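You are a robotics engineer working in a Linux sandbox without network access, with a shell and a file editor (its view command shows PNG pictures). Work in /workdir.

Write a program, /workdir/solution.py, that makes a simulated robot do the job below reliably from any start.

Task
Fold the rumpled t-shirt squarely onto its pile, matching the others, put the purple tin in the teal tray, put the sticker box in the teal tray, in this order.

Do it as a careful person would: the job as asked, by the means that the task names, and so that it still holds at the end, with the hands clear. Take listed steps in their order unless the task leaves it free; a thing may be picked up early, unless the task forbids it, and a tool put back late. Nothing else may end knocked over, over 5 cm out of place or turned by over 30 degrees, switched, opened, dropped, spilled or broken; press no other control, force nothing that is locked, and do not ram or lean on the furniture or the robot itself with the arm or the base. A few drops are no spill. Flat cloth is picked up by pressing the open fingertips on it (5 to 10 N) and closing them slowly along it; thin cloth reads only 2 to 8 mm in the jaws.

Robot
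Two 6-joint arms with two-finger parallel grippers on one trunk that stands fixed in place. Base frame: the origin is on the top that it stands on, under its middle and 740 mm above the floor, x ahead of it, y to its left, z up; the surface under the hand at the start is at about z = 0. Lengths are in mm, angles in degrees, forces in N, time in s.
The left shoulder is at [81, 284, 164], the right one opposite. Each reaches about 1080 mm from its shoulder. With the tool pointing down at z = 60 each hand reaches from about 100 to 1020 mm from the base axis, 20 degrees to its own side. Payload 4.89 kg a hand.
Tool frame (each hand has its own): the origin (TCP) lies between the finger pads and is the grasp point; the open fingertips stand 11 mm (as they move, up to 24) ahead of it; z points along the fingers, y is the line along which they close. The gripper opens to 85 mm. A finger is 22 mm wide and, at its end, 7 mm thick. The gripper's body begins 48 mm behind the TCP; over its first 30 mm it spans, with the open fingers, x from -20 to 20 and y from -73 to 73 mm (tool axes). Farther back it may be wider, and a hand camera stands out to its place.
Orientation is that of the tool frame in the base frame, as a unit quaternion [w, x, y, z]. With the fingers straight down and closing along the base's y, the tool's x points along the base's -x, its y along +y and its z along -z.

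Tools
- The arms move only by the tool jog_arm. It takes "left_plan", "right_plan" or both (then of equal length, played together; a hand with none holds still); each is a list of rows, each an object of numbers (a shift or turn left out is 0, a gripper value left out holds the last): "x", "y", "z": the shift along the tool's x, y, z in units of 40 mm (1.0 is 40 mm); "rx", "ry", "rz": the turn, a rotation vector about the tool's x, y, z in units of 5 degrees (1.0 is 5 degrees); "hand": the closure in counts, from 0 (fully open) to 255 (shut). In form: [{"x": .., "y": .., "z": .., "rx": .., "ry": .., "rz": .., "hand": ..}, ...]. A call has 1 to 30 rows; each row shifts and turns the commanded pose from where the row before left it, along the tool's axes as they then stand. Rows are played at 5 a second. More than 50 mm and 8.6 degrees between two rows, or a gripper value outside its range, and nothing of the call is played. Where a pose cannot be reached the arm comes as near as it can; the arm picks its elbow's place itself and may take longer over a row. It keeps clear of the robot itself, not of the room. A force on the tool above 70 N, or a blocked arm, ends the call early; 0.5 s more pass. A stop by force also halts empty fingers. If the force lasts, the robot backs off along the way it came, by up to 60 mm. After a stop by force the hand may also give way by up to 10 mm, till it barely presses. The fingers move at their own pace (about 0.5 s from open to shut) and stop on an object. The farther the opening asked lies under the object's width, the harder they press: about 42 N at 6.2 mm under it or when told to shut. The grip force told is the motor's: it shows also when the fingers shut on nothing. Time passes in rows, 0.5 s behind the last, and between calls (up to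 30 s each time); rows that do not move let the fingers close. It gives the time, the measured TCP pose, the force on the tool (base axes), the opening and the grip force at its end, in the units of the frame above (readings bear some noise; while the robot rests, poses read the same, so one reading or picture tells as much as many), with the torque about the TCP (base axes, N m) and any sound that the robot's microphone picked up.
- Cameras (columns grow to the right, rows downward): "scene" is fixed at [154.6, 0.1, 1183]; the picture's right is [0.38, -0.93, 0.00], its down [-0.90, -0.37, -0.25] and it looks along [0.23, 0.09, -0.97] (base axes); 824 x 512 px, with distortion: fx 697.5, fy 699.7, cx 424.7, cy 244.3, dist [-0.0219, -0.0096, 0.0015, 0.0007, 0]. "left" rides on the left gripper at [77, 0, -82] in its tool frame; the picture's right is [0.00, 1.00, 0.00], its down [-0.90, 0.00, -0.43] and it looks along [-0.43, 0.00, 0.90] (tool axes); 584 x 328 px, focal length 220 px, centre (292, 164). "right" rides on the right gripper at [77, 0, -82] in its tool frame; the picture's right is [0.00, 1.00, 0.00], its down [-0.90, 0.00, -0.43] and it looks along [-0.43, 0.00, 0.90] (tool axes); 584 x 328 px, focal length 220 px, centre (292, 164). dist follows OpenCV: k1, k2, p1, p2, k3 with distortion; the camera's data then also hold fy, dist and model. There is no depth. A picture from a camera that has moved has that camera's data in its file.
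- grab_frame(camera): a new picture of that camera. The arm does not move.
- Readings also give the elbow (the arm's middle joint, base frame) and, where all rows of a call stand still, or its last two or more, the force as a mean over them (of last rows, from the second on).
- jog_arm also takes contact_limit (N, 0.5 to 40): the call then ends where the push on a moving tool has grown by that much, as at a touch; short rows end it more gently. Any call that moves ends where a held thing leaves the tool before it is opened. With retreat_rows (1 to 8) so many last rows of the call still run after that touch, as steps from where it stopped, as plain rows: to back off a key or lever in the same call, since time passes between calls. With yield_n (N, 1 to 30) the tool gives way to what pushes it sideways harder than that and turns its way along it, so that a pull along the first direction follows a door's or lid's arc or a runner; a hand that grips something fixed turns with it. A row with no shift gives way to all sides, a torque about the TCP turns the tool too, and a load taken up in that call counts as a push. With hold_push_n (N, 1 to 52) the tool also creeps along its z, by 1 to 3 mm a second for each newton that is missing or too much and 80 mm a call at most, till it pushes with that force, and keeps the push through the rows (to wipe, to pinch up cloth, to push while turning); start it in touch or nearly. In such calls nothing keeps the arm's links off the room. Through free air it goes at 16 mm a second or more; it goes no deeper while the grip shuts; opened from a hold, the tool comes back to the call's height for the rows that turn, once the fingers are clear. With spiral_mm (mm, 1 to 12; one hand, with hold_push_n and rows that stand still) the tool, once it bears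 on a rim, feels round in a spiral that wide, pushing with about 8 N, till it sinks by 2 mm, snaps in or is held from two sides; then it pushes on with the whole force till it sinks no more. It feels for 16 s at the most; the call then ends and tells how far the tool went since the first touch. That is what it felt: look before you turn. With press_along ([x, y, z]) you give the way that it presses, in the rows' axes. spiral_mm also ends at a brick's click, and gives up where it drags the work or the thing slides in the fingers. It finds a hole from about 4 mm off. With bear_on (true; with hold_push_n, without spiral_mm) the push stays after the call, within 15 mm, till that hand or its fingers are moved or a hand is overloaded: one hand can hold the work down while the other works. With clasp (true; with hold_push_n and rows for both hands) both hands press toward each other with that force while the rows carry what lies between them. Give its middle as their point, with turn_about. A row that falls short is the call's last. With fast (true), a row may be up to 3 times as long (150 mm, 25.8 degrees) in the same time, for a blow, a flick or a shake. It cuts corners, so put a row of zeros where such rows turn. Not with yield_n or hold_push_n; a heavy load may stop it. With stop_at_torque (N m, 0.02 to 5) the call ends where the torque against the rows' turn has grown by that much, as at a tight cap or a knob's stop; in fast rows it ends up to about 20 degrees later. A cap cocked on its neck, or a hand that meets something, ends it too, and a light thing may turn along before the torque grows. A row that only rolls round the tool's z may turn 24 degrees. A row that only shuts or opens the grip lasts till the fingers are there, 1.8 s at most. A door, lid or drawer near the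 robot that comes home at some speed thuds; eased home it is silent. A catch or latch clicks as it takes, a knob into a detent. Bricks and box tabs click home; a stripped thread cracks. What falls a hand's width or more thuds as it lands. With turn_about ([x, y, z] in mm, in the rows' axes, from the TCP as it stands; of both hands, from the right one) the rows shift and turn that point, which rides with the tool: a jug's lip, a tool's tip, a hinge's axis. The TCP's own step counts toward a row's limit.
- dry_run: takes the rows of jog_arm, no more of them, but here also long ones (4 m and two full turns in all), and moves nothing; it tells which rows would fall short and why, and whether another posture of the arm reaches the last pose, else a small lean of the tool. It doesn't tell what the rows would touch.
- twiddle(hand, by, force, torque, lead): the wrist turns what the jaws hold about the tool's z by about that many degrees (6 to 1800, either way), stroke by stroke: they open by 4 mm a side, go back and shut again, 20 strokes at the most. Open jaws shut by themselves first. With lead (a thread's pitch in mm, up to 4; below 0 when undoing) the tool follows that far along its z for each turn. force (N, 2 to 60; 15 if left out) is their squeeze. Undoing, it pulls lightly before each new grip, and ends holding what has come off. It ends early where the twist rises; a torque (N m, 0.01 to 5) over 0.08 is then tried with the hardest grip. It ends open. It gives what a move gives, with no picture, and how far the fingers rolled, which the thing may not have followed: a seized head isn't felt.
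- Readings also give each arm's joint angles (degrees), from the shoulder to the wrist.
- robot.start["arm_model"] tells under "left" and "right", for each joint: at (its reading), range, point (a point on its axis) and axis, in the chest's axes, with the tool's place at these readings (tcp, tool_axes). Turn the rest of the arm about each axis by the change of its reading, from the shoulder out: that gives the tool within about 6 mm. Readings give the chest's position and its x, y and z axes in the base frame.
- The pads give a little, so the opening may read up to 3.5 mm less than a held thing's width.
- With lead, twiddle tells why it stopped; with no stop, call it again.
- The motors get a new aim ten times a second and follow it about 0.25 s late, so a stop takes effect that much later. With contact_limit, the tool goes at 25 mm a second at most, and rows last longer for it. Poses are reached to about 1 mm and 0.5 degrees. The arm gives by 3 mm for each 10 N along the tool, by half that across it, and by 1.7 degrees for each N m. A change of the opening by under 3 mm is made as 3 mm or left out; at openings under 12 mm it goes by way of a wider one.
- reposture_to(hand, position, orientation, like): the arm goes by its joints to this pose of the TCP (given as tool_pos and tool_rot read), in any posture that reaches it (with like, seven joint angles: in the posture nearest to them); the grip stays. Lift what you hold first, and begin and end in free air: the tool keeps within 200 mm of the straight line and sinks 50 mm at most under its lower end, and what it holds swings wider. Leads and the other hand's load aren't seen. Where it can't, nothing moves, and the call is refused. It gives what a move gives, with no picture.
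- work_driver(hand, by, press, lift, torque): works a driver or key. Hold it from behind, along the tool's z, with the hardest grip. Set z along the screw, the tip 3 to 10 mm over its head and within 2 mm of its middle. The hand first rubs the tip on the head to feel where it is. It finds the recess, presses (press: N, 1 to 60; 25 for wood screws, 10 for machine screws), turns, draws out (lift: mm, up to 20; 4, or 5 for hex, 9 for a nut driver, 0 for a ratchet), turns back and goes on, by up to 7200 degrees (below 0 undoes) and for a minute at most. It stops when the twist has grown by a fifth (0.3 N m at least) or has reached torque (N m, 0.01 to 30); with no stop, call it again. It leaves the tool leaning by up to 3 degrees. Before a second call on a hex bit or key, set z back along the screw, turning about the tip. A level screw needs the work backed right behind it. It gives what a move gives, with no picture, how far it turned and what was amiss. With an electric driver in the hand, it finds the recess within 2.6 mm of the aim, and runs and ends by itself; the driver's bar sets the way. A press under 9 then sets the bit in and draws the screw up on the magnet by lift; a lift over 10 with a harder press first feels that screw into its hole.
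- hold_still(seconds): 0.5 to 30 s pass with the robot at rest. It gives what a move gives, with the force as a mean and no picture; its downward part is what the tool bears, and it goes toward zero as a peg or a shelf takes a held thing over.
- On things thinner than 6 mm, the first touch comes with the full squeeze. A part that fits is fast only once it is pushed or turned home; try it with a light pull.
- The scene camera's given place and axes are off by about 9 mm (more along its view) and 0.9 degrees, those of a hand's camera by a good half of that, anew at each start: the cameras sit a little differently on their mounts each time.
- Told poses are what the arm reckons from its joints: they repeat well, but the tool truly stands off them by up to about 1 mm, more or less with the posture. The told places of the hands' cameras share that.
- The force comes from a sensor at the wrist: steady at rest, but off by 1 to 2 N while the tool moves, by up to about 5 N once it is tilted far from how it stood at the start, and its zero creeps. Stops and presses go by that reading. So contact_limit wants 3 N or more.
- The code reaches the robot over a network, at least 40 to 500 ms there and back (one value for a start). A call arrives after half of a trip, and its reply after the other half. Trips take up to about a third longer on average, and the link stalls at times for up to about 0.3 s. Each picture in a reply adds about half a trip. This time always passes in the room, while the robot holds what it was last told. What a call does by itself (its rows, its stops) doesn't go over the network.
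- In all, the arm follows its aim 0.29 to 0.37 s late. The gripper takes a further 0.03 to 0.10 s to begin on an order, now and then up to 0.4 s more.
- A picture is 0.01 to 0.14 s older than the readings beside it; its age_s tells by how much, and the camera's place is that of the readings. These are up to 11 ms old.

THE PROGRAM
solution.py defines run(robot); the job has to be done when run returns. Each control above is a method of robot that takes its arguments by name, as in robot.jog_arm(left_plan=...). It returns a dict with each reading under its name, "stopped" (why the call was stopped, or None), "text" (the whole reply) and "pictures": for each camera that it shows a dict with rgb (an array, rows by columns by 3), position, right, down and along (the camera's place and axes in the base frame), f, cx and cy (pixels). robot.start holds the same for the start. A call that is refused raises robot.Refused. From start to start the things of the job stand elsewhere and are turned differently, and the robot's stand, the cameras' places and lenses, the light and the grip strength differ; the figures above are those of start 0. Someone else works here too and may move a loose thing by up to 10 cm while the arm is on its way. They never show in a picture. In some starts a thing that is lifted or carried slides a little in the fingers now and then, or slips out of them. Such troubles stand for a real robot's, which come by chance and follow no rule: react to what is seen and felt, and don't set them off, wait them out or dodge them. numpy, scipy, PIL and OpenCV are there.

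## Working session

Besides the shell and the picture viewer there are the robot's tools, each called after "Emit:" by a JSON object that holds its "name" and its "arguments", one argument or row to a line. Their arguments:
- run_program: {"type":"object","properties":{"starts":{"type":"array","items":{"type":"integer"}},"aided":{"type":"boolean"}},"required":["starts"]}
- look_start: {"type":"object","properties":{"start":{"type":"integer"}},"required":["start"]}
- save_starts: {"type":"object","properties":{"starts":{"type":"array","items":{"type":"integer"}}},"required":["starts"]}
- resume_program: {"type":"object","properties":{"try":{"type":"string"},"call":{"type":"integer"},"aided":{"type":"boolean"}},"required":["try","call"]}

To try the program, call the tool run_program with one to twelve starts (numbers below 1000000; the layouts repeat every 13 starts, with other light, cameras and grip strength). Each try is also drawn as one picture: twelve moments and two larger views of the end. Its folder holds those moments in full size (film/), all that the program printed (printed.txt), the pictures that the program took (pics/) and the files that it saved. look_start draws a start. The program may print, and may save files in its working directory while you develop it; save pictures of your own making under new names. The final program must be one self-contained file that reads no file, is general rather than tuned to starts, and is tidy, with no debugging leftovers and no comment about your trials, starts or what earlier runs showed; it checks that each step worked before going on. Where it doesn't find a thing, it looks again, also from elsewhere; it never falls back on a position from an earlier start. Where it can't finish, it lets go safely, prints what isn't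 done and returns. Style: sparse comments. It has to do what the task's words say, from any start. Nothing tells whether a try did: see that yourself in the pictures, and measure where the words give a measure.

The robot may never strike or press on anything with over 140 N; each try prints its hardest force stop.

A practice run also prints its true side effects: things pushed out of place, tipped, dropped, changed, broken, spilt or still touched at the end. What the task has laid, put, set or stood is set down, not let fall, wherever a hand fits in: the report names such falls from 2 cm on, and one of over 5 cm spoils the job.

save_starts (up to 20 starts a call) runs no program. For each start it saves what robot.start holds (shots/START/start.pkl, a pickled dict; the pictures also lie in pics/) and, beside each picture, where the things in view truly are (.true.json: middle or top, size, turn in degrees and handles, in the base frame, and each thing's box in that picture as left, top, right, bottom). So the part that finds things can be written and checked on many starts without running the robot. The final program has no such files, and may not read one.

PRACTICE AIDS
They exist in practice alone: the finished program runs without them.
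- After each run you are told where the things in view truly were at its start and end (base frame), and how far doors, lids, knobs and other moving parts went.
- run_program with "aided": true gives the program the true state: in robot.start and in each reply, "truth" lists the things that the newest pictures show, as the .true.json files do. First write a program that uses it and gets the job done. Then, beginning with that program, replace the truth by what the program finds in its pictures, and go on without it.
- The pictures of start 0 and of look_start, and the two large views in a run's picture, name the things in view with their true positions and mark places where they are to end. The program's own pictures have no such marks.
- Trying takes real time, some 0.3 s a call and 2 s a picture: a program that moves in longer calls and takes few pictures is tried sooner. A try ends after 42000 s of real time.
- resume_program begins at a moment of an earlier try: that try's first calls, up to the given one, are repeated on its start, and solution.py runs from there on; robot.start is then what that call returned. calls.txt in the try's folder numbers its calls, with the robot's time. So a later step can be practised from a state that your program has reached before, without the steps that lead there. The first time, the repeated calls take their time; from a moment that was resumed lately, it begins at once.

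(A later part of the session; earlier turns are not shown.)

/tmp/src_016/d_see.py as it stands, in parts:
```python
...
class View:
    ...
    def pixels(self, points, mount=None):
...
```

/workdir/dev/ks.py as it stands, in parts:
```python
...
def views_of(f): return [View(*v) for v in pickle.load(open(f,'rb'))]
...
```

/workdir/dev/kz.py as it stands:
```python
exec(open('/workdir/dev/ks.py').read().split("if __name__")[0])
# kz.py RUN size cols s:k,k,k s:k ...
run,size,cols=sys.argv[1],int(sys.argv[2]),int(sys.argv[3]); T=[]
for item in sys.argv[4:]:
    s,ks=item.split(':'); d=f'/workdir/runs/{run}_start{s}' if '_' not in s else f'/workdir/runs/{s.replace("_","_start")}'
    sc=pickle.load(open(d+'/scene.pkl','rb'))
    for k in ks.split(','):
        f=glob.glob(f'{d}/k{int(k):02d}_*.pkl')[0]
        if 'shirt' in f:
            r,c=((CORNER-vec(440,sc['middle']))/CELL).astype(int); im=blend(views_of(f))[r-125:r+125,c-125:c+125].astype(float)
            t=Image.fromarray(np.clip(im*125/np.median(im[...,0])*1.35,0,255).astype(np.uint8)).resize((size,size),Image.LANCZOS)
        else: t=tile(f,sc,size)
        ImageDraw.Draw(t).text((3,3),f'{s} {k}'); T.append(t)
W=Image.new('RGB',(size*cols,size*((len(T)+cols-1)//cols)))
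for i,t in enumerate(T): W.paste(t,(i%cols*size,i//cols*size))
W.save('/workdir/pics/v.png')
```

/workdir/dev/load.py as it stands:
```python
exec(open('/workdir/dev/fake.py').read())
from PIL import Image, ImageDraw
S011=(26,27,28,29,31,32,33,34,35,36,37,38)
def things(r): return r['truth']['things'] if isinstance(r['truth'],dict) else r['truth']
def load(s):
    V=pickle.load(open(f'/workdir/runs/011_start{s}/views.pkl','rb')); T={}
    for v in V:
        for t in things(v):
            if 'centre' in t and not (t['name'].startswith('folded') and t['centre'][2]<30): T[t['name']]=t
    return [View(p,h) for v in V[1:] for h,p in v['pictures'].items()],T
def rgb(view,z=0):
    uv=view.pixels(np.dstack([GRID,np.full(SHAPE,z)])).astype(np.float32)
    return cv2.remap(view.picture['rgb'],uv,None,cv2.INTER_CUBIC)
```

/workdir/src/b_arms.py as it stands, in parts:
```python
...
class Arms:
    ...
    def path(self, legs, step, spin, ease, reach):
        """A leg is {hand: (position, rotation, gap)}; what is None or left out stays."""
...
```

```bash
cd /workdir; for s in 66 67 68 69 70 71 72 73 74 75 76 77; do echo "== $s"; grep -E "STAGE|TROUBLE|RECT|spread|VETO|PILE" runs/019_start$s/log.txt | cut -c1-130; done
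```

```text
== 66
STAGE 0 heap area 27652.0 hem None up None
STAGE 1 drawn area 31668.0 hem None up None
STAGE 2 hung area 53968.0 hem None up None
STAGE 3 laid area 75152.0 hem None up None
STAGE 4 laid area 104844.0 hem None up None
STAGE 5 laid area 99384.0 hem None up None
STAGE 6 laid area 88720.0 hem None up None
STAGE 7 laid area 103404.0 hem [[286, 215], [587, 192]] up False
STAGE 8 hemmed area 131888.0 hem [[213, -98], [237, 204]] up True
STAGE 9 hemmed area 132100.0 hem [[575, -75], [264, -88]] up True
STAGE 10 hemmed area 122596.0 hem [[243, -109], [238, 196]] up False
spread [240, 44] 0.3 L 388 W 306 neck -4 full 0.99 sleeves 189 creased 0.058 slack 0.0
== 67
STAGE 0 heap area 27764.0 hem None up None
STAGE 1 drawn area 30504.0 hem None up None
STAGE 2 hung area 61680.0 hem None up None
TROUBLE stopped in row 3 (left hand): the held thing left the tool; the commanded pose is now the measured one
STAGE 3 heap area 41996.0 hem None up None
STAGE 4 drawn area 47756.0 hem None up None
STAGE 5 hung area 52832.0 hem None up None
STAGE 6 laid area 86520.0 hem None up None
STAGE 7 laid area 118696.0 hem [[624, 184], [622, -122]] up True
STAGE 8 hemmed area 129132.0 hem [[234, -137], [256, 179]] up False
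spread [245, 21] -0.2 L 398 W 316 neck 26 full 1.0 sleeves 163 creased 0.001 slack 0.0
STAGE 9 hemmed area 131536.0 hem [[207, -133], [222, 163]] up False
spread [214, 15] 1.4 L 414 W 296 neck 31 full 1.0 sleeves 164 creased 0.035 slack 0.3333333333333333
== 68
STAGE 0 heap area 28772.0 hem None up None
STAGE 1 drawn area 32136.0 hem None up None
STAGE 2 hung area 53088.0 hem None up None
STAGE 3 laid area 114592.0 hem [[289, 263], [606, 252]] up True
STAGE 4 hemmed area 137092.0 hem [[238, -90], [243, 233]] up False
spread [240, 71] 1.6 L 407 W 324 neck 17 full 1.0 sleeves 219 creased 0.117 slack 0.0
STAGE 5 hemmed area 139016.0 hem [[221, -76], [210, 232]] up False
spread [216, 78] 4.1 L 427 W 309 neck 15 full 1.0 sleeves 184 creased 0.05 slack 0.3333333333333333
RECT [426, 46] 1.6 440 284 0.839
RECT [422, 93] 4.9 449 181 0.91
RECT [527, 99] 1.7 233 188 0.886
PILE over [[far, left], [near, right]] [[6.0, 2.0], [4.0, 20.0]] bulge [6, 10] aside -2 logo 5480 [-14.88318983  -2.0781436 ] top 
== 69
STAGE 0 heap area 28256.0 hem None up None
STAGE 1 drawn area 31308.0 hem None up None
STAGE 2 hung area 51548.0 hem None up None
STAGE 3 laid area 38312.0 hem None up None
STAGE 4 drawn area 38312.0 hem None up None
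STAGE 5 hung area 43680.0 hem None up None
STAGE 6 laid area 112376.0 hem [[258, 207], [560, 239]] up True
STAGE 7 hemmed area 128712.0 hem [[242, -98], [251, 213]] up False
spread [246, 57] -1.0 L 401 W 312 neck 4 full 0.997 sleeves 202 creased 0.003 slack 0.0
STAGE 8 hemmed area 132044.0 hem [[245, -107], [248, 208]] up False
spread [246, 51] -0.6 L 387 W 316 neck 0 full 1.0 sleeves 208 creased 0.001 slack 0.3333333333333333
STAGE 9 hemmed area 120684.0 hem [[246, -123], [241, 194]] up False
spread [244, 35] 1.7 L 361 W 317 neck 6 full 1.0 sleeves 200 creased 0.005 slack 0.6666666666666666
STAGE 10 hemmed area 112140.0 hem [[245, -115], [248, 202]] up False
spread [246, 44] -0.5 L 333 W 318 neck 0 full 1.0 sleeves 198 creased 0.004 slack 1.0
STAGE 11 laid area 103864.0 hem [[288, 211], [592, 194]] up False
== 70
STAGE 0 heap area 27860.0 hem None up None
STAGE 1 drawn area 35000.0 hem None up None
STAGE 2 hung area 46436.0 hem None up None
STAGE 3 laid area 104288.0 hem [[279, 215], [591, 217]] up False
STAGE 4 hemmed area 128840.0 hem [[243, -112], [218, 183]] up False
spread [230, 36] 5.8 L 421 W 296 neck 7 full 0.998 sleeves 182 creased 0.009 slack 0.0
STAGE 5 hemmed area 132328.0 hem [[233, -86], [242, 225]] up False
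spread [238, 70] -1.3 L 403 W 311 neck 3 full 1.0 sleeves 185 creased 0.002 slack 0.3333333333333333
STAGE 6 hemmed area 126048.0 hem [[225, -92], [244, 218]] up False
spread [235, 63] -2.1 L 390 W 310 neck 10 full 1.0 sleeves 181 creased 0.001 slack 0.6666666666666666
STAGE 7 hemmed area 123252.0 hem [[212, -79], [244, 235]] up False
spread [228, 78] -3.3 L 378 W 316 neck 17 full 1.0 sleeves 177 creased 0.003 slack 1.0
STAGE 8 laid area 101044.0 hem [[288, 220], [592, 210]] up False
STAGE 9 hemmed area 134880.0 hem [[234, -113], [230, 189]] up True
STAGE 10 hemmed area 113616.0 hem [[567, -68], [260, -57]] up True
STAGE 11 hemmed area 126088.0 hem [[242, -100], [242, 216]] up False
spread [242, 58] 2.1 L 368 W 317 neck 14 full 1.0 sleeves 222 creased 0.015 slack 1
== 71
STAGE 0 heap area 27152.0 hem None up None
STAGE 1 drawn area 30232.0 hem None up None
STAGE 2 hung area 45952.0 hem None up None
STAGE 3 laid area 101664.0 hem None up None
STAGE 4 laid area 118572.0 hem [[609, 63], [624, -212]] up False
STAGE 5 hemmed area 111224.0 hem [[264, -11], [563, 3]] up True
STAGE 6 hemmed area 121112.0 hem [[251, -281], [234, 26]] up False
spread [242, -127] 4.9 L 357 W 308 neck 11 full 1.0 sleeves 231 creased 0.134 slack 0.0
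STAGE 7 hemmed area 112128.0 hem [[220, -271], [237, 20]] up False
spread [228, -125] -2.1 L 357 W 292 neck 8 full 1.0 sleeves 173 creased 0.068 slack 0.3333333333333333
STAGE 8 hemmed area 123740.0 hem [[184, -263], [206, 29]] up False
spread [195, -117] -1.9 L 384 W 293 neck 16 full 1.0 sleeves 179 creased 0.07 slack 0.6666666666666666
VETO right hand would fall short: row 21 (row 21: the arm would meet the robot's body; short by 9.0 mm and 0.0 degrees; another po
STAGE 9 laid area 105576.0 hem [[534, -246], [238, -230]] up False
STAGE 10 hemmed area 135596.0 hem [[234, -270], [231, 41]] up True
STAGE 11 hemmed area 121132.0 hem [[260, 9], [574, 11]] up True
== 72
STAGE 0 heap area 27068.0 hem None up None
STAGE 1 drawn area 33468.0 hem None up None
STAGE 2 hung area 44584.0 hem None up None
STAGE 3 laid area 107860.0 hem [[561, -235], [254, -228]] up False
STAGE 4 hemmed area 131332.0 hem [[235, -240], [236, 68]] up False
spread [236, -86] -1.3 L 410 W 309 neck -8 full 1.0 sleeves 184 creased 0.0 slack 0.0
STAGE 5 hemmed area 129808.0 hem [[232, -266], [227, 43]] up False
spread [229, -112] 1.6 L 402 W 310 neck 4 full 1.0 sleeves 189 creased 0.022 slack 0.3333333333333333
STAGE 6 hemmed area 124504.0 hem [[228, -246], [236, 65]] up False
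spread [232, -91] -1.4 L 389 W 312 neck 0 full 1.0 sleeves 189 creased 0.001 slack 0.6666666666666666
STAGE 7 hemmed area 122832.0 hem [[222, -242], [238, 67]] up False
spread [230, -88] -3.0 L 377 W 310 neck 0 full 1.0 sleeves 189 creased 0.008 slack 1.0
STAGE 8 laid area 113576.0 hem [[577, -242], [269, -245]] up True
STAGE 9 hemmed area 130004.0 hem [[248, -261], [238, 54]] up False
spread [243, -103] 1.6 L 397 W 316 neck -2 full 1.0 sleeves 195 creased 0.018 slack 1
STAGE 10 hemmed area 125924.0 hem [[244, -265], [232, 43]] up False
spread [238, -111] 2.2 L 380 W 308 neck 0 full 1.0 sleeves 200 creased 0.026 slack 1
== 73
STAGE 0 heap area 25076.0 hem None up None
STAGE 1 drawn area 33480.0 hem None up None
STAGE 2 hung area 53512.0 hem None up None
STAGE 3 laid area 111988.0 hem [[244, 170], [550, 172]] up False
STAGE 4 hemmed area 130724.0 hem [[246, -155], [227, 150]] up False
spread [237, -2] 3.7 L 415 W 305 neck 1 full 1.0 sleeves 188 creased 0.0 slack 0.0
STAGE 5 hemmed area 124368.0 hem [[226, -164], [222, 140]] up False
spread [224, -12] 2.3 L 411 W 305 neck 11 full 1.0 sleeves 162 creased 0.026 slack 0.3333333333333333
STAGE 6 hemmed area 124428.0 hem [[233, -168], [216, 123]] up False
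spread [225, -22] 5.1 L 413 W 291 neck 13 full 1.0 sleeves 170 creased 0.017 slack 0.6666666666666666
STAGE 7 hemmed area 126204.0 hem [[223, -153], [222, 161]] up False
spread [222, 4] 1.4 L 408 W 314 neck 9 full 1.0 sleeves 177 creased 0.012 slack 1.0
RECT [420, -38] -0.0 426 274 0.833
RECT [417, 6] -1.7 428 202 0.876
TROUBLE the sides are not folded squarely
STAGE 0 folded area 75404.0 hem False up False
STAGE 1 drawn area 45732.0 hem None up None
== 74
STAGE 0 heap area 27376.0 hem None up None
STAGE 1 drawn area 31356.0 hem None up None
STAGE 2 hung area 36124.0 hem None up None
TROUBLE stopped in row 3 (left hand): the held thing left the tool; the commanded pose is now the measured one
STAGE 3 heap area 42148.0 hem None up None
STAGE 4 drawn area 49268.0 hem None up None
STAGE 5 hung area 51500.0 hem None up None
STAGE 6 laid area 99348.0 hem None up None
STAGE 7 laid area 110212.0 hem [[586, 306], [584, -2]] up True
STAGE 8 hemmed area 125016.0 hem [[252, -18], [240, 297]] up False
spread [246, 140] 2.2 L 392 W 315 neck 0 full 1.0 sleeves 193 creased 0.007 slack 0.0
STAGE 9 hemmed area 123568.0 hem [[243, -29], [234, 284]] up False
spread [238, 128] 1.7 L 381 W 314 neck 1 full 1.0 sleeves 192 creased 0.009 slack 0.3333333333333333
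STAGE 10 hemmed area 126392.0 hem [[193, -23], [197, 281]] up False
== 75
STAGE 0 heap area 27576.0 hem None up None
STAGE 1 drawn area 25716.0 hem None up None
STAGE 2 hung area 38144.0 hem None up None
STAGE 3 laid area 74708.0 hem None up None
TROUBLE stopped in row 3 (right hand): the held thing left the tool; the commanded pose is now the measured one
STAGE 4 heap area 50556.0 hem None up None
STAGE 5 drawn area 49184.0 hem None up None
STAGE 6 hung area 52348.0 hem None up None
STAGE 7 laid area 99632.0 hem None up None
STAGE 8 laid area 105092.0 hem [[588, 134], [628, -112]] up False
STAGE 9 hemmed area 99504.0 hem None up None
STAGE 10 laid area 85808.0 hem None up None
TROUBLE stopped in row 3 (right hand): the held thing left the tool; the commanded pose is now the measured one
== 76
STAGE 0 heap area 25216.0 hem None up None
STAGE 1 drawn area 33376.0 hem None up None
STAGE 2 hung area 54076.0 hem None up None
STAGE 3 laid area 105436.0 hem None up None
STAGE 4 laid area 133236.0 hem [[628, 213], [601, -90]] up False
STAGE 5 hemmed area 131452.0 hem [[575, -54], [267, -62]] up True
STAGE 6 hemmed area 122004.0 hem [[250, -95], [236, 210]] up False
spread [243, 58] 2.8 L 369 W 306 neck 1 full 1.0 sleeves 206 creased 0.17 slack 0.0
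STAGE 7 hemmed area 119576.0 hem [[204, -96], [213, 212]] up False
spread [209, 58] -1.5 L 380 W 309 neck 2 full 1.0 sleeves 183 creased 0.17 slack 0.3333333333333333
STAGE 8 hemmed area 125336.0 hem [[238, -109], [228, 198]] up False
spread [233, 45] 2.8 L 393 W 308 neck 6 full 1.0 sleeves 190 creased 0.024 slack 0.6666666666666666
TROUBLE stopped in row 3 (left hand): the held thing left the tool; the commanded pose is now the measured one
STAGE 9 heap area 41584.0 hem None up None
STAGE 10 drawn area 56752.0 hem None up None
== 77
STAGE 0 heap area 28060.0 hem None up None
STAGE 1 drawn area 32852.0 hem None up None
STAGE 2 hung area 33364.0 hem None up None
STAGE 3 laid area 66828.0 hem None up None
STAGE 4 laid area 113856.0 hem [[209, -96], [262, 197]] up True
STAGE 5 hemmed area 127936.0 hem [[572, -67], [260, -67]] up True
STAGE 6 hemmed area 131096.0 hem [[227, -80], [230, 224]] up False
spread [229, 72] 0.2 L 410 W 305 neck 5 full 0.993 sleeves 206 creased 0.008 slack 0.0
STAGE 7 hemmed area 132096.0 hem [[206, -99], [229, 208]] up False
spread [218, 54] -0.3 L 420 W 308 neck 29 full 1.0 sleeves 203 creased 0.018 slack 0.3333333333333333
STAGE 8 hemmed area 133200.0 hem [[230, -108], [218, 192]] up False
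spread [224, 42] 6.2 L 418 W 301 neck 30 full 1.0 sleeves 203 creased 0.007 slack 0.6666666666666666
STAGE 9 laid area 113804.0 hem [[268, 249], [574, 230]] up True
STAGE 10 hemmed area 122572.0 hem [[233, -94], [234, 219]] up False
spread [234, 62] 2.6 L 409 W 313 neck 20 full 0.98 sleeves 169 creased 0.005 slack 1.0
RECT [428, 37] -3.6 426 280 0.836
RECT [426, 71] 2.4 427 204 0.893
TROUBLE the sides are not folded squarely
```

```bash
cd /workdir; python3 dev/ks.py 019 66,67,68,69,70,71 150
```

```text
(no output)
```

View /workdir/pics/v.png

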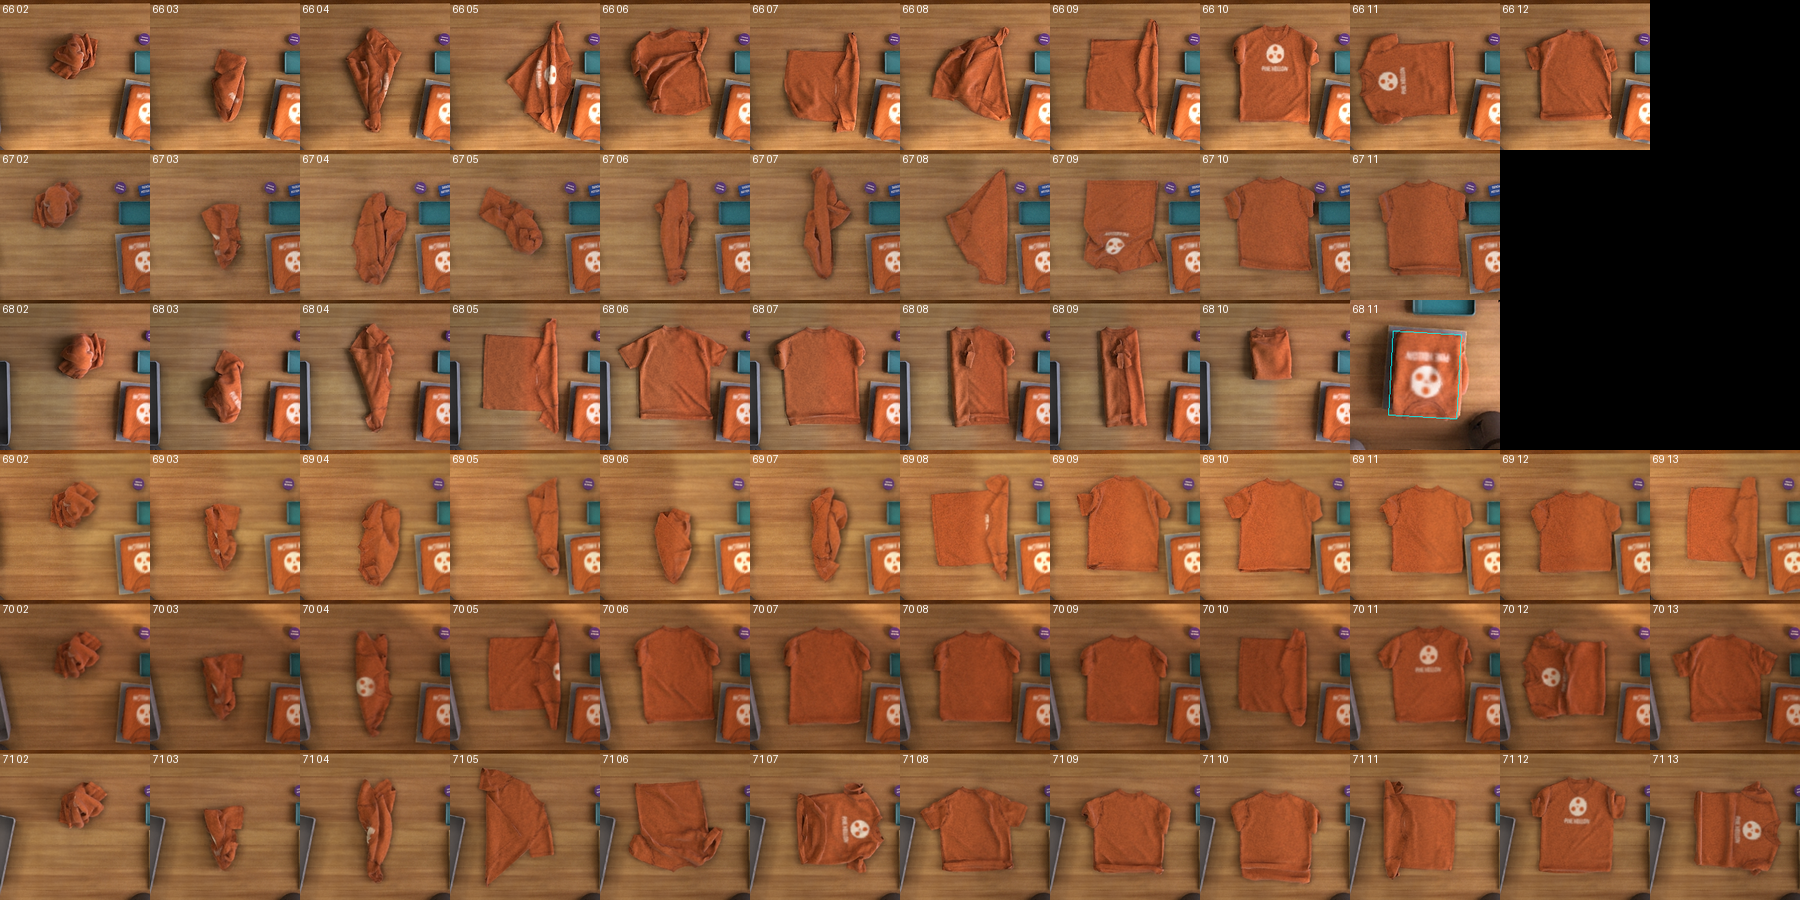

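```bash
cd /workdir; for s in 52 53 55 58 59 61 62 64; do echo "== $s"; grep -E "TROUBLE|RECT|spread|PILE|KEEP" runs/016_start$s/log.txt | cut -c1-110 | grep -B2 -A1 -E "RECT|PILE" ; done; for s in 73 77; do echo == $s;  grep -E "TROUBLE|RECT|spread|PILE|KEEP" runs/019_start$s/log.txt | cut -c1-110 | grep -B2 -A1 -E "RECT|PILE"; done
```

```text
== 52
== 53
spread [228, 39] -0.6 L 432 W 322 neck 9 full 0.983 sleeves 189 area 134932.0
KEEP 7 shirt call 89
RECT [434, -10] -2.8 446 288 0.834
KEEP 8 shirt call 99
RECT [435, 39] -0.0 448 180 0.93
KEEP 9 shirt call 109
RECT [541, 38] -0.8 227 180 0.901
KEEP 10 stacked call 125
== 55
spread [242, 88] -3.8 L 417 W 305 neck -7 full 1.0 sleeves 177 area 130368.0
KEEP 7 shirt call 88
RECT [435, 38] -6.6 445 261 0.86
TROUBLE a hand fell short
== 58
== 59
spread [242, -95] -1.6 L 408 W 303 neck 4 full 0.995 sleeves 198 area 131964.0
KEEP 7 shirt call 88
RECT [438, -151] -0.8 423 303 0.796
KEEP 8 shirt call 98
RECT [437, -93] -0.0 420 192 0.919
KEEP 9 shirt call 108
RECT [525, -95] -0.0 236 200 0.875
KEEP 10 stacked call 124
== 61
== 62
== 64
== 73
spread [222, 4] 1.4 L 408 W 314 neck 9 full 1.0 sleeves 177 creased 0.012 slack 1.0
KEEP 10 shirt call 177 t 338.5 {'name': 'orange t-shirt', 'centre': [425.0, -14.0, 7.0], 'corners': [[217.0, 8
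RECT [420, -38] -0.0 426 274 0.833
KEEP 11 shirt call 191 t 364.6 {'name': 'orange t-shirt', 'centre': [424.0, 5.0, 8.0], 'corners': [[216.0, 85.
RECT [417, 6] -1.7 428 202 0.876
TROUBLE the sides are not folded squarely
== 77
spread [234, 62] 2.6 L 409 W 313 neck 20 full 0.98 sleeves 169 creased 0.005 slack 1.0
KEEP 13 shirt call 242 t 428.5 {'name': 'orange t-shirt', 'centre': [430.0, 57.0, 7.0], 'corners': [[234.0, -9
RECT [428, 37] -3.6 426 280 0.836
KEEP 14 shirt call 256 t 451.8 {'name': 'orange t-shirt', 'centre': [428.0, 73.0, 9.0], 'corners': [[228.0, 15
RECT [426, 71] 2.4 427 204 0.893
TROUBLE the sides are not folded squarely
```

```bash
cd /workdir; python3 dev/kz.py 019 450 4 68:7,8,9,10 73:9,10,11,12 77:12,13,14
```

```text
(no output)
```

View /workdir/pics/v.png

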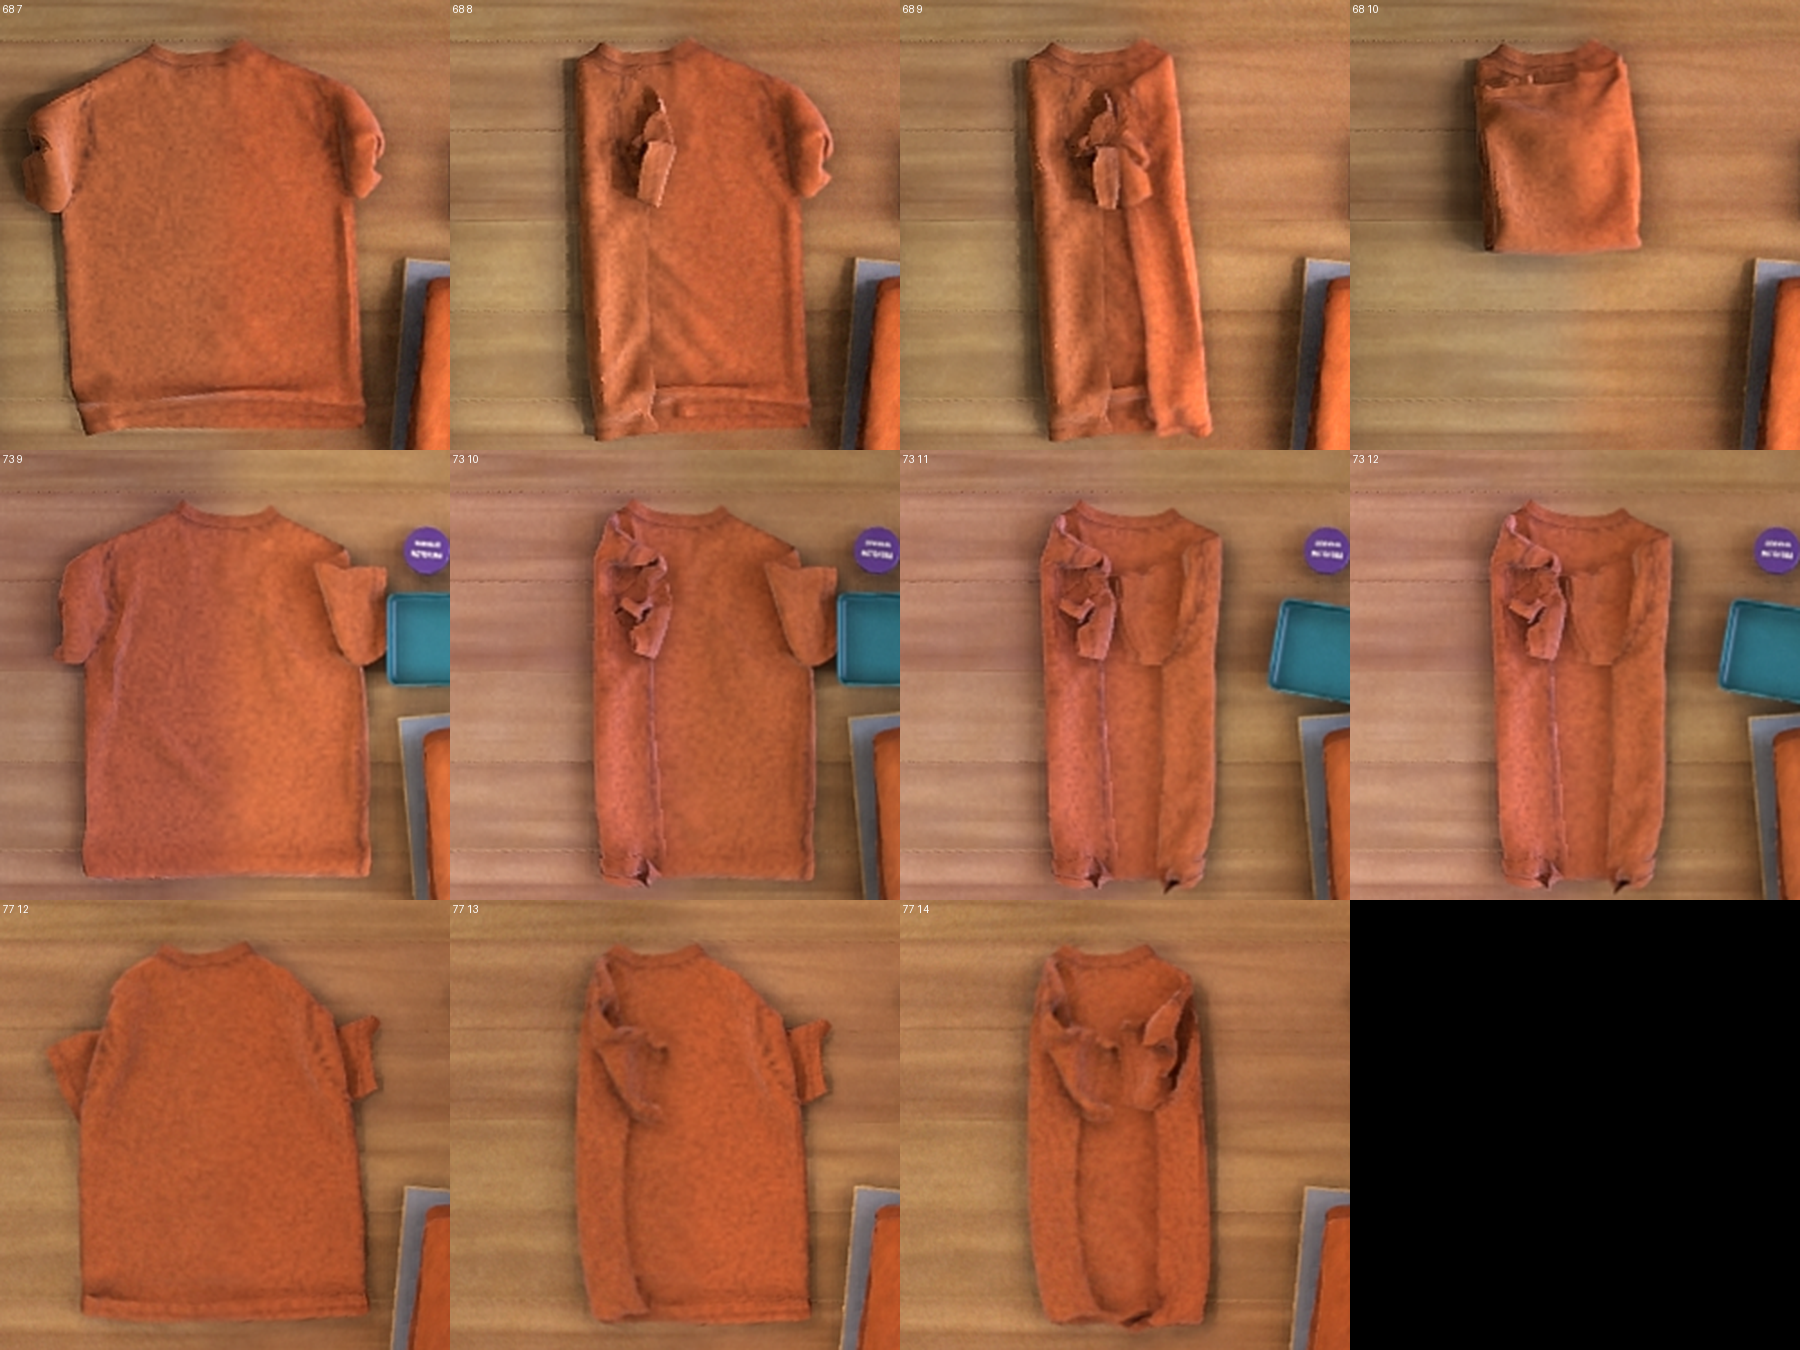

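```bash
cd /workdir; cat > dev/t21.py <<'E'
exec(open('/workdir/dev/ks.py').read().split("if __name__")[0])
T=[]
for f in sys.argv[1:]:
    V=views_of(f)
    for v in V:
        im=Image.fromarray(v.picture['rgb']); sc=pickle.load(open(os.path.dirname(f)+'/scene.pkl','rb'))
        u=v.pixels(np.array([*sc['pile']['centre'],60.]))
        T.append(im.crop((int(u[0]-100),int(u[1]-100),int(u[0]+100),int(u[1]+100))).resize((440,440),Image.LANCZOS))
W=Image.new('RGB',(440*4,440*((len(T)+3)//4)))
for i,t in enumerate(T): W.paste(t,(i%4*440,i//4*440))
W.save('/workdir/pics/v.png')
E
ls runs/*/k*stacked.pkl; python3 dev/t21.py runs/016_start53/k10_stacked.pkl runs/016_start59/k10_stacked.pkl runs/019_start68/k11_stacked.pkl runs/019_start68/k01_pile.pkl; cp pics/v.png pics/w.png; python3 dev/kz.py 016 450 4 53:6,7,8,9 59:6,7,8,9; ls runs/019_start68/film runs/016_start53/film
```

```text
runs/016_start53/k10_stacked.pkl
runs/016_start59/k10_stacked.pkl
runs/019_start68/k11_stacked.pkl
runs/016_start53/film:
00_0s.png
01_24s.png
02_48s.png
03_68s.png
04_86s.png
05_105s.png
06_128s.png
07_153s.png
08_188s.png
09_234s.png
10_278s.png
11_322s.png

runs/019_start68/film:
00_0s.png
01_29s.png
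02_46s.png
03_69s.png
04_92s.png
05_113s.png
06_141s.png
07_175s.png
08_224s.png
09_284s.png
10_338s.png
11_407s.pngTraceback (most recent call last):
  File "/workdir/dev/t21.py", line 6, in <module>
    im=Image.fromarray(v.picture['rgb']); sc=pickle.load(open(os.path.dirname(f)+'/scene.pkl','rb'))
                                                              ^^
NameError: name 'os' is not defined. Did you forget to import 'os'?
```

View /workdir/pics/w.png

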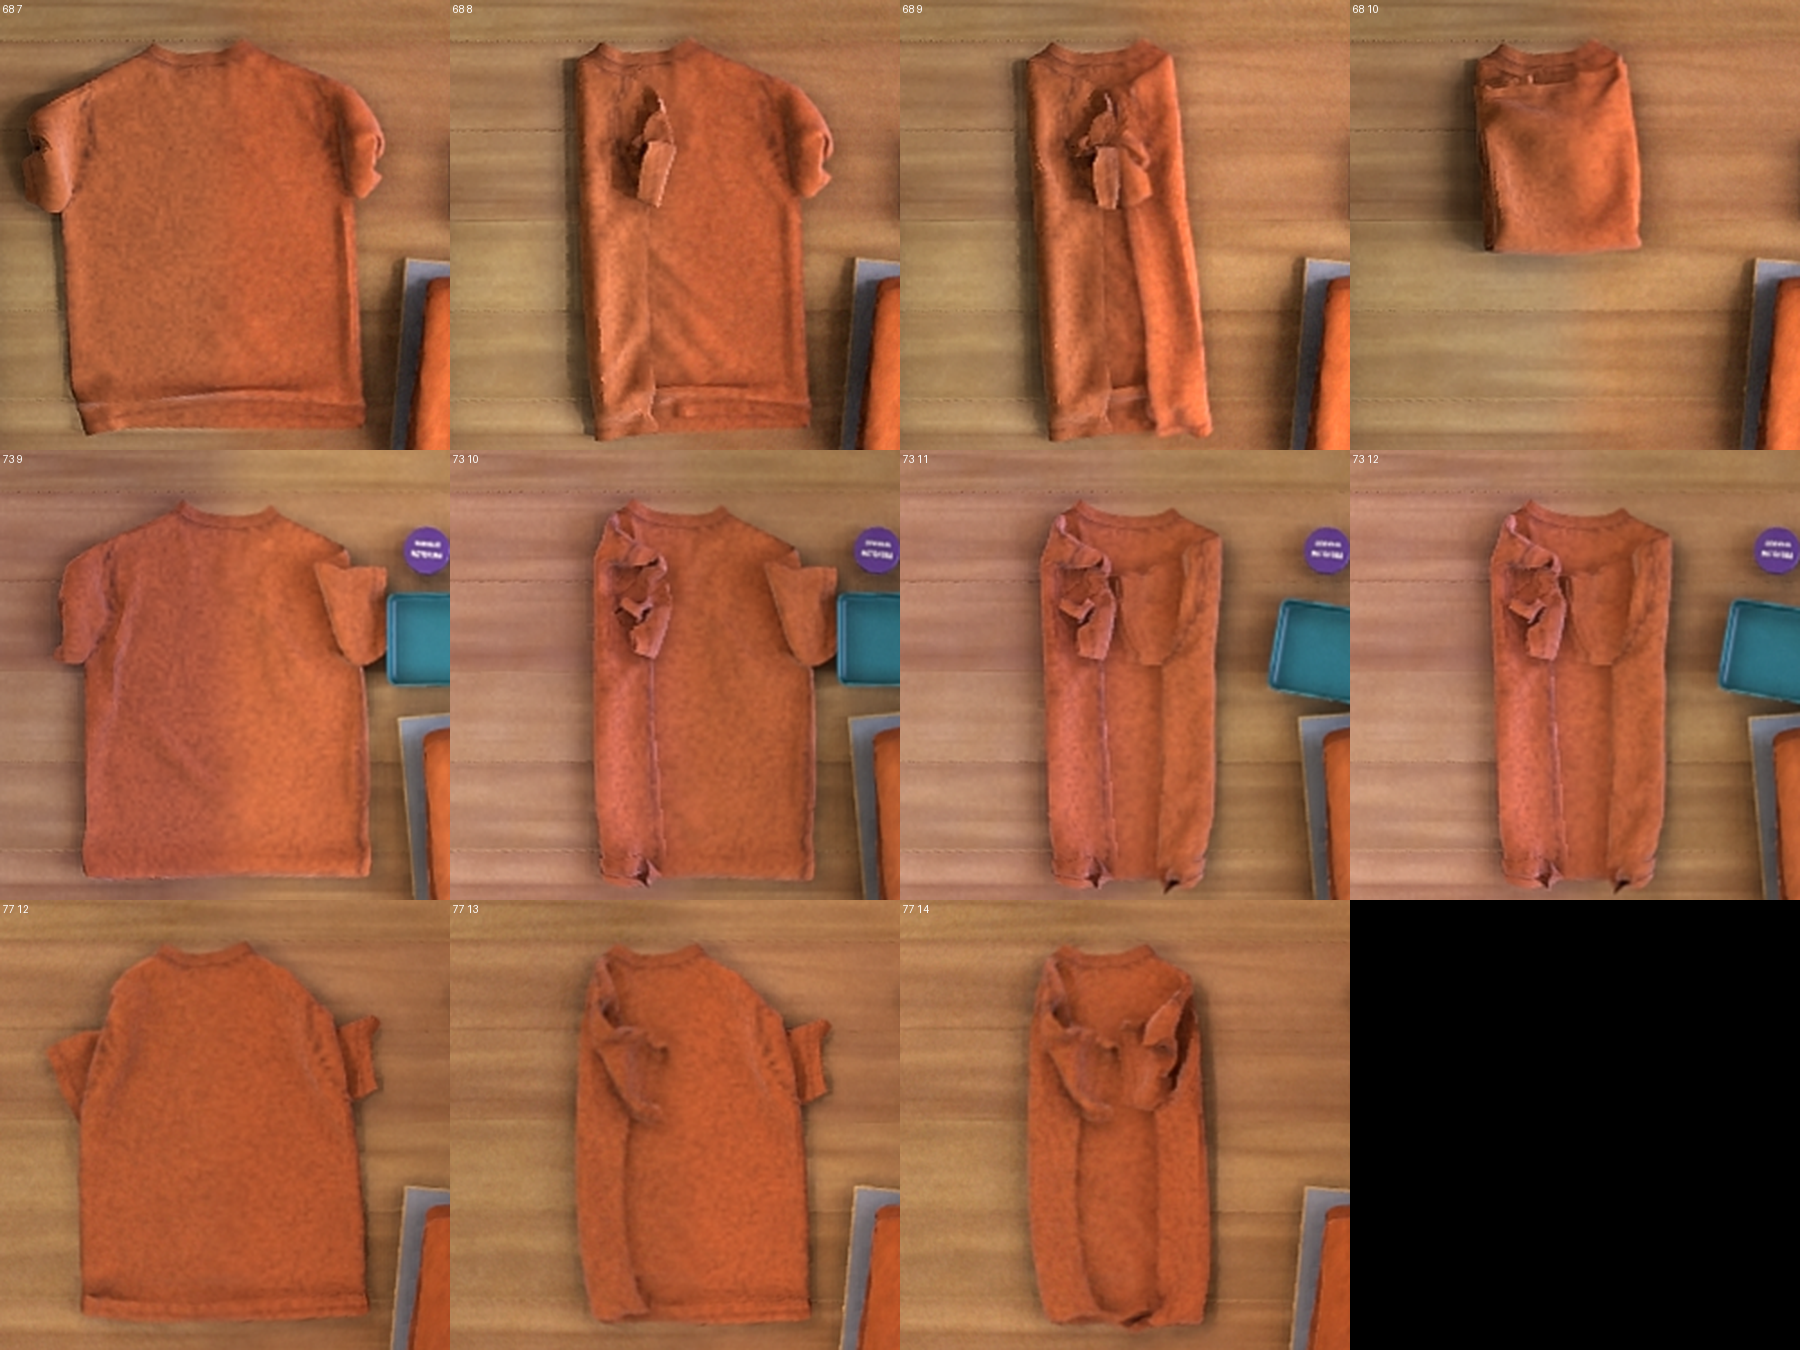

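View /workdir/pics/v.png

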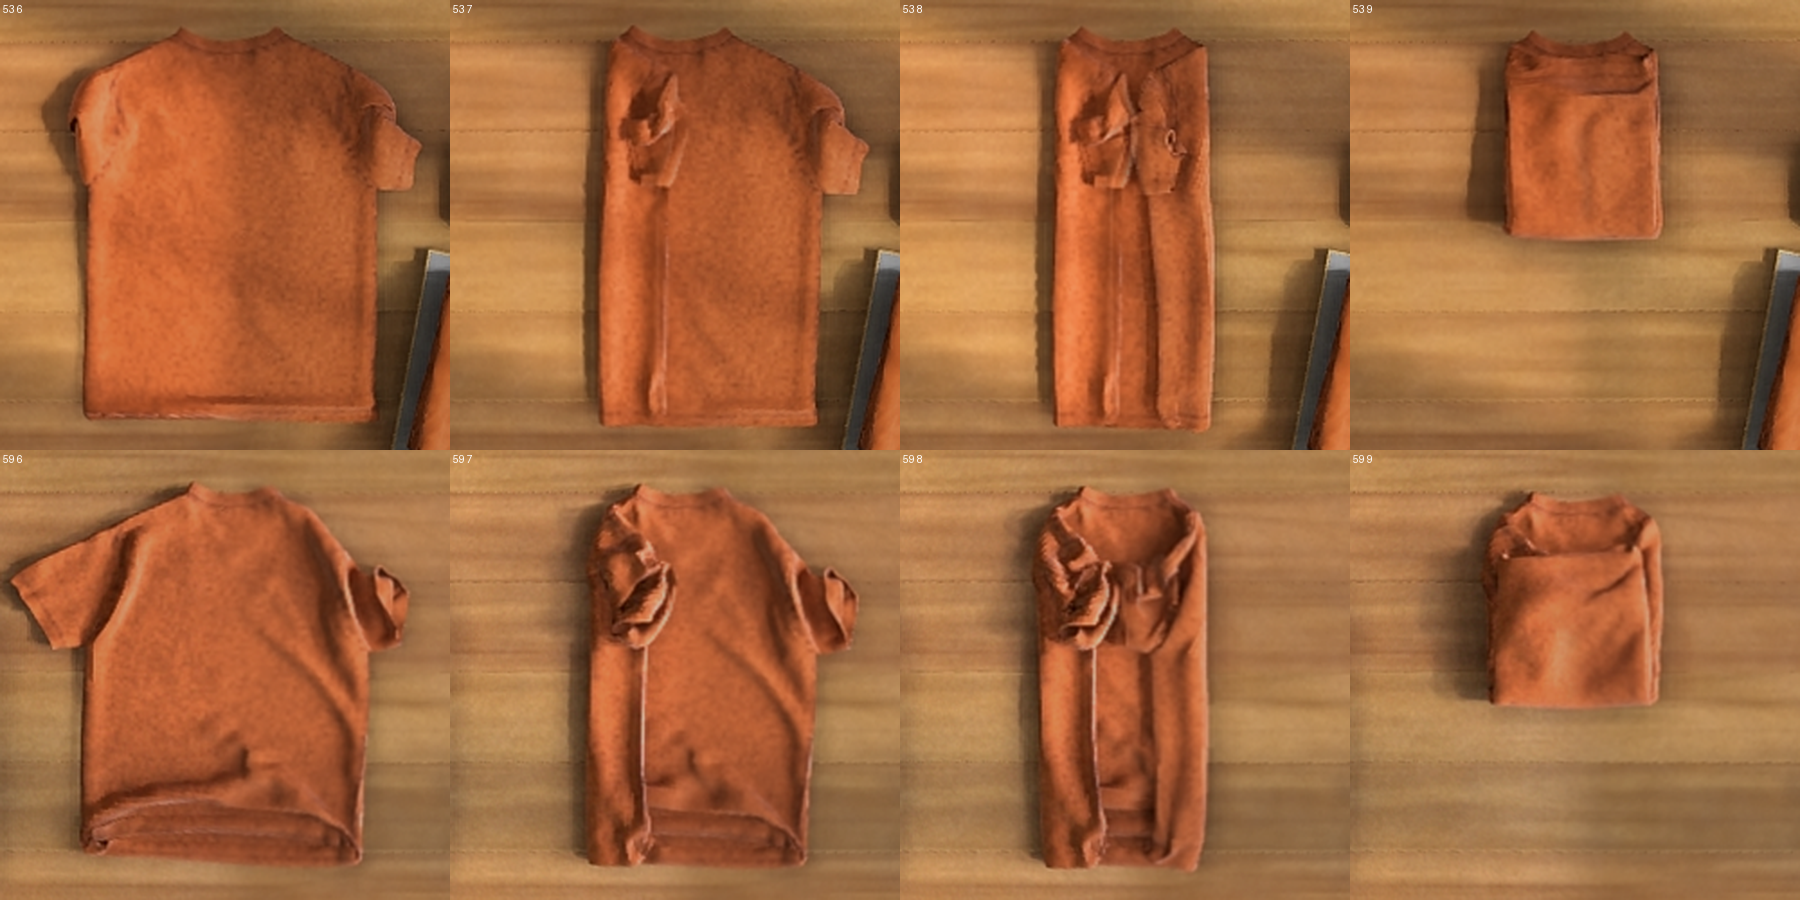

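```bash
cd /workdir; sed -i '1a import os' dev/t21.py; python3 dev/t21.py runs/016_start53/k10_stacked.pkl runs/016_start59/k10_stacked.pkl runs/019_start68/k11_stacked.pkl runs/019_start68/k01_pile.pkl
```

```text
(no output)
```

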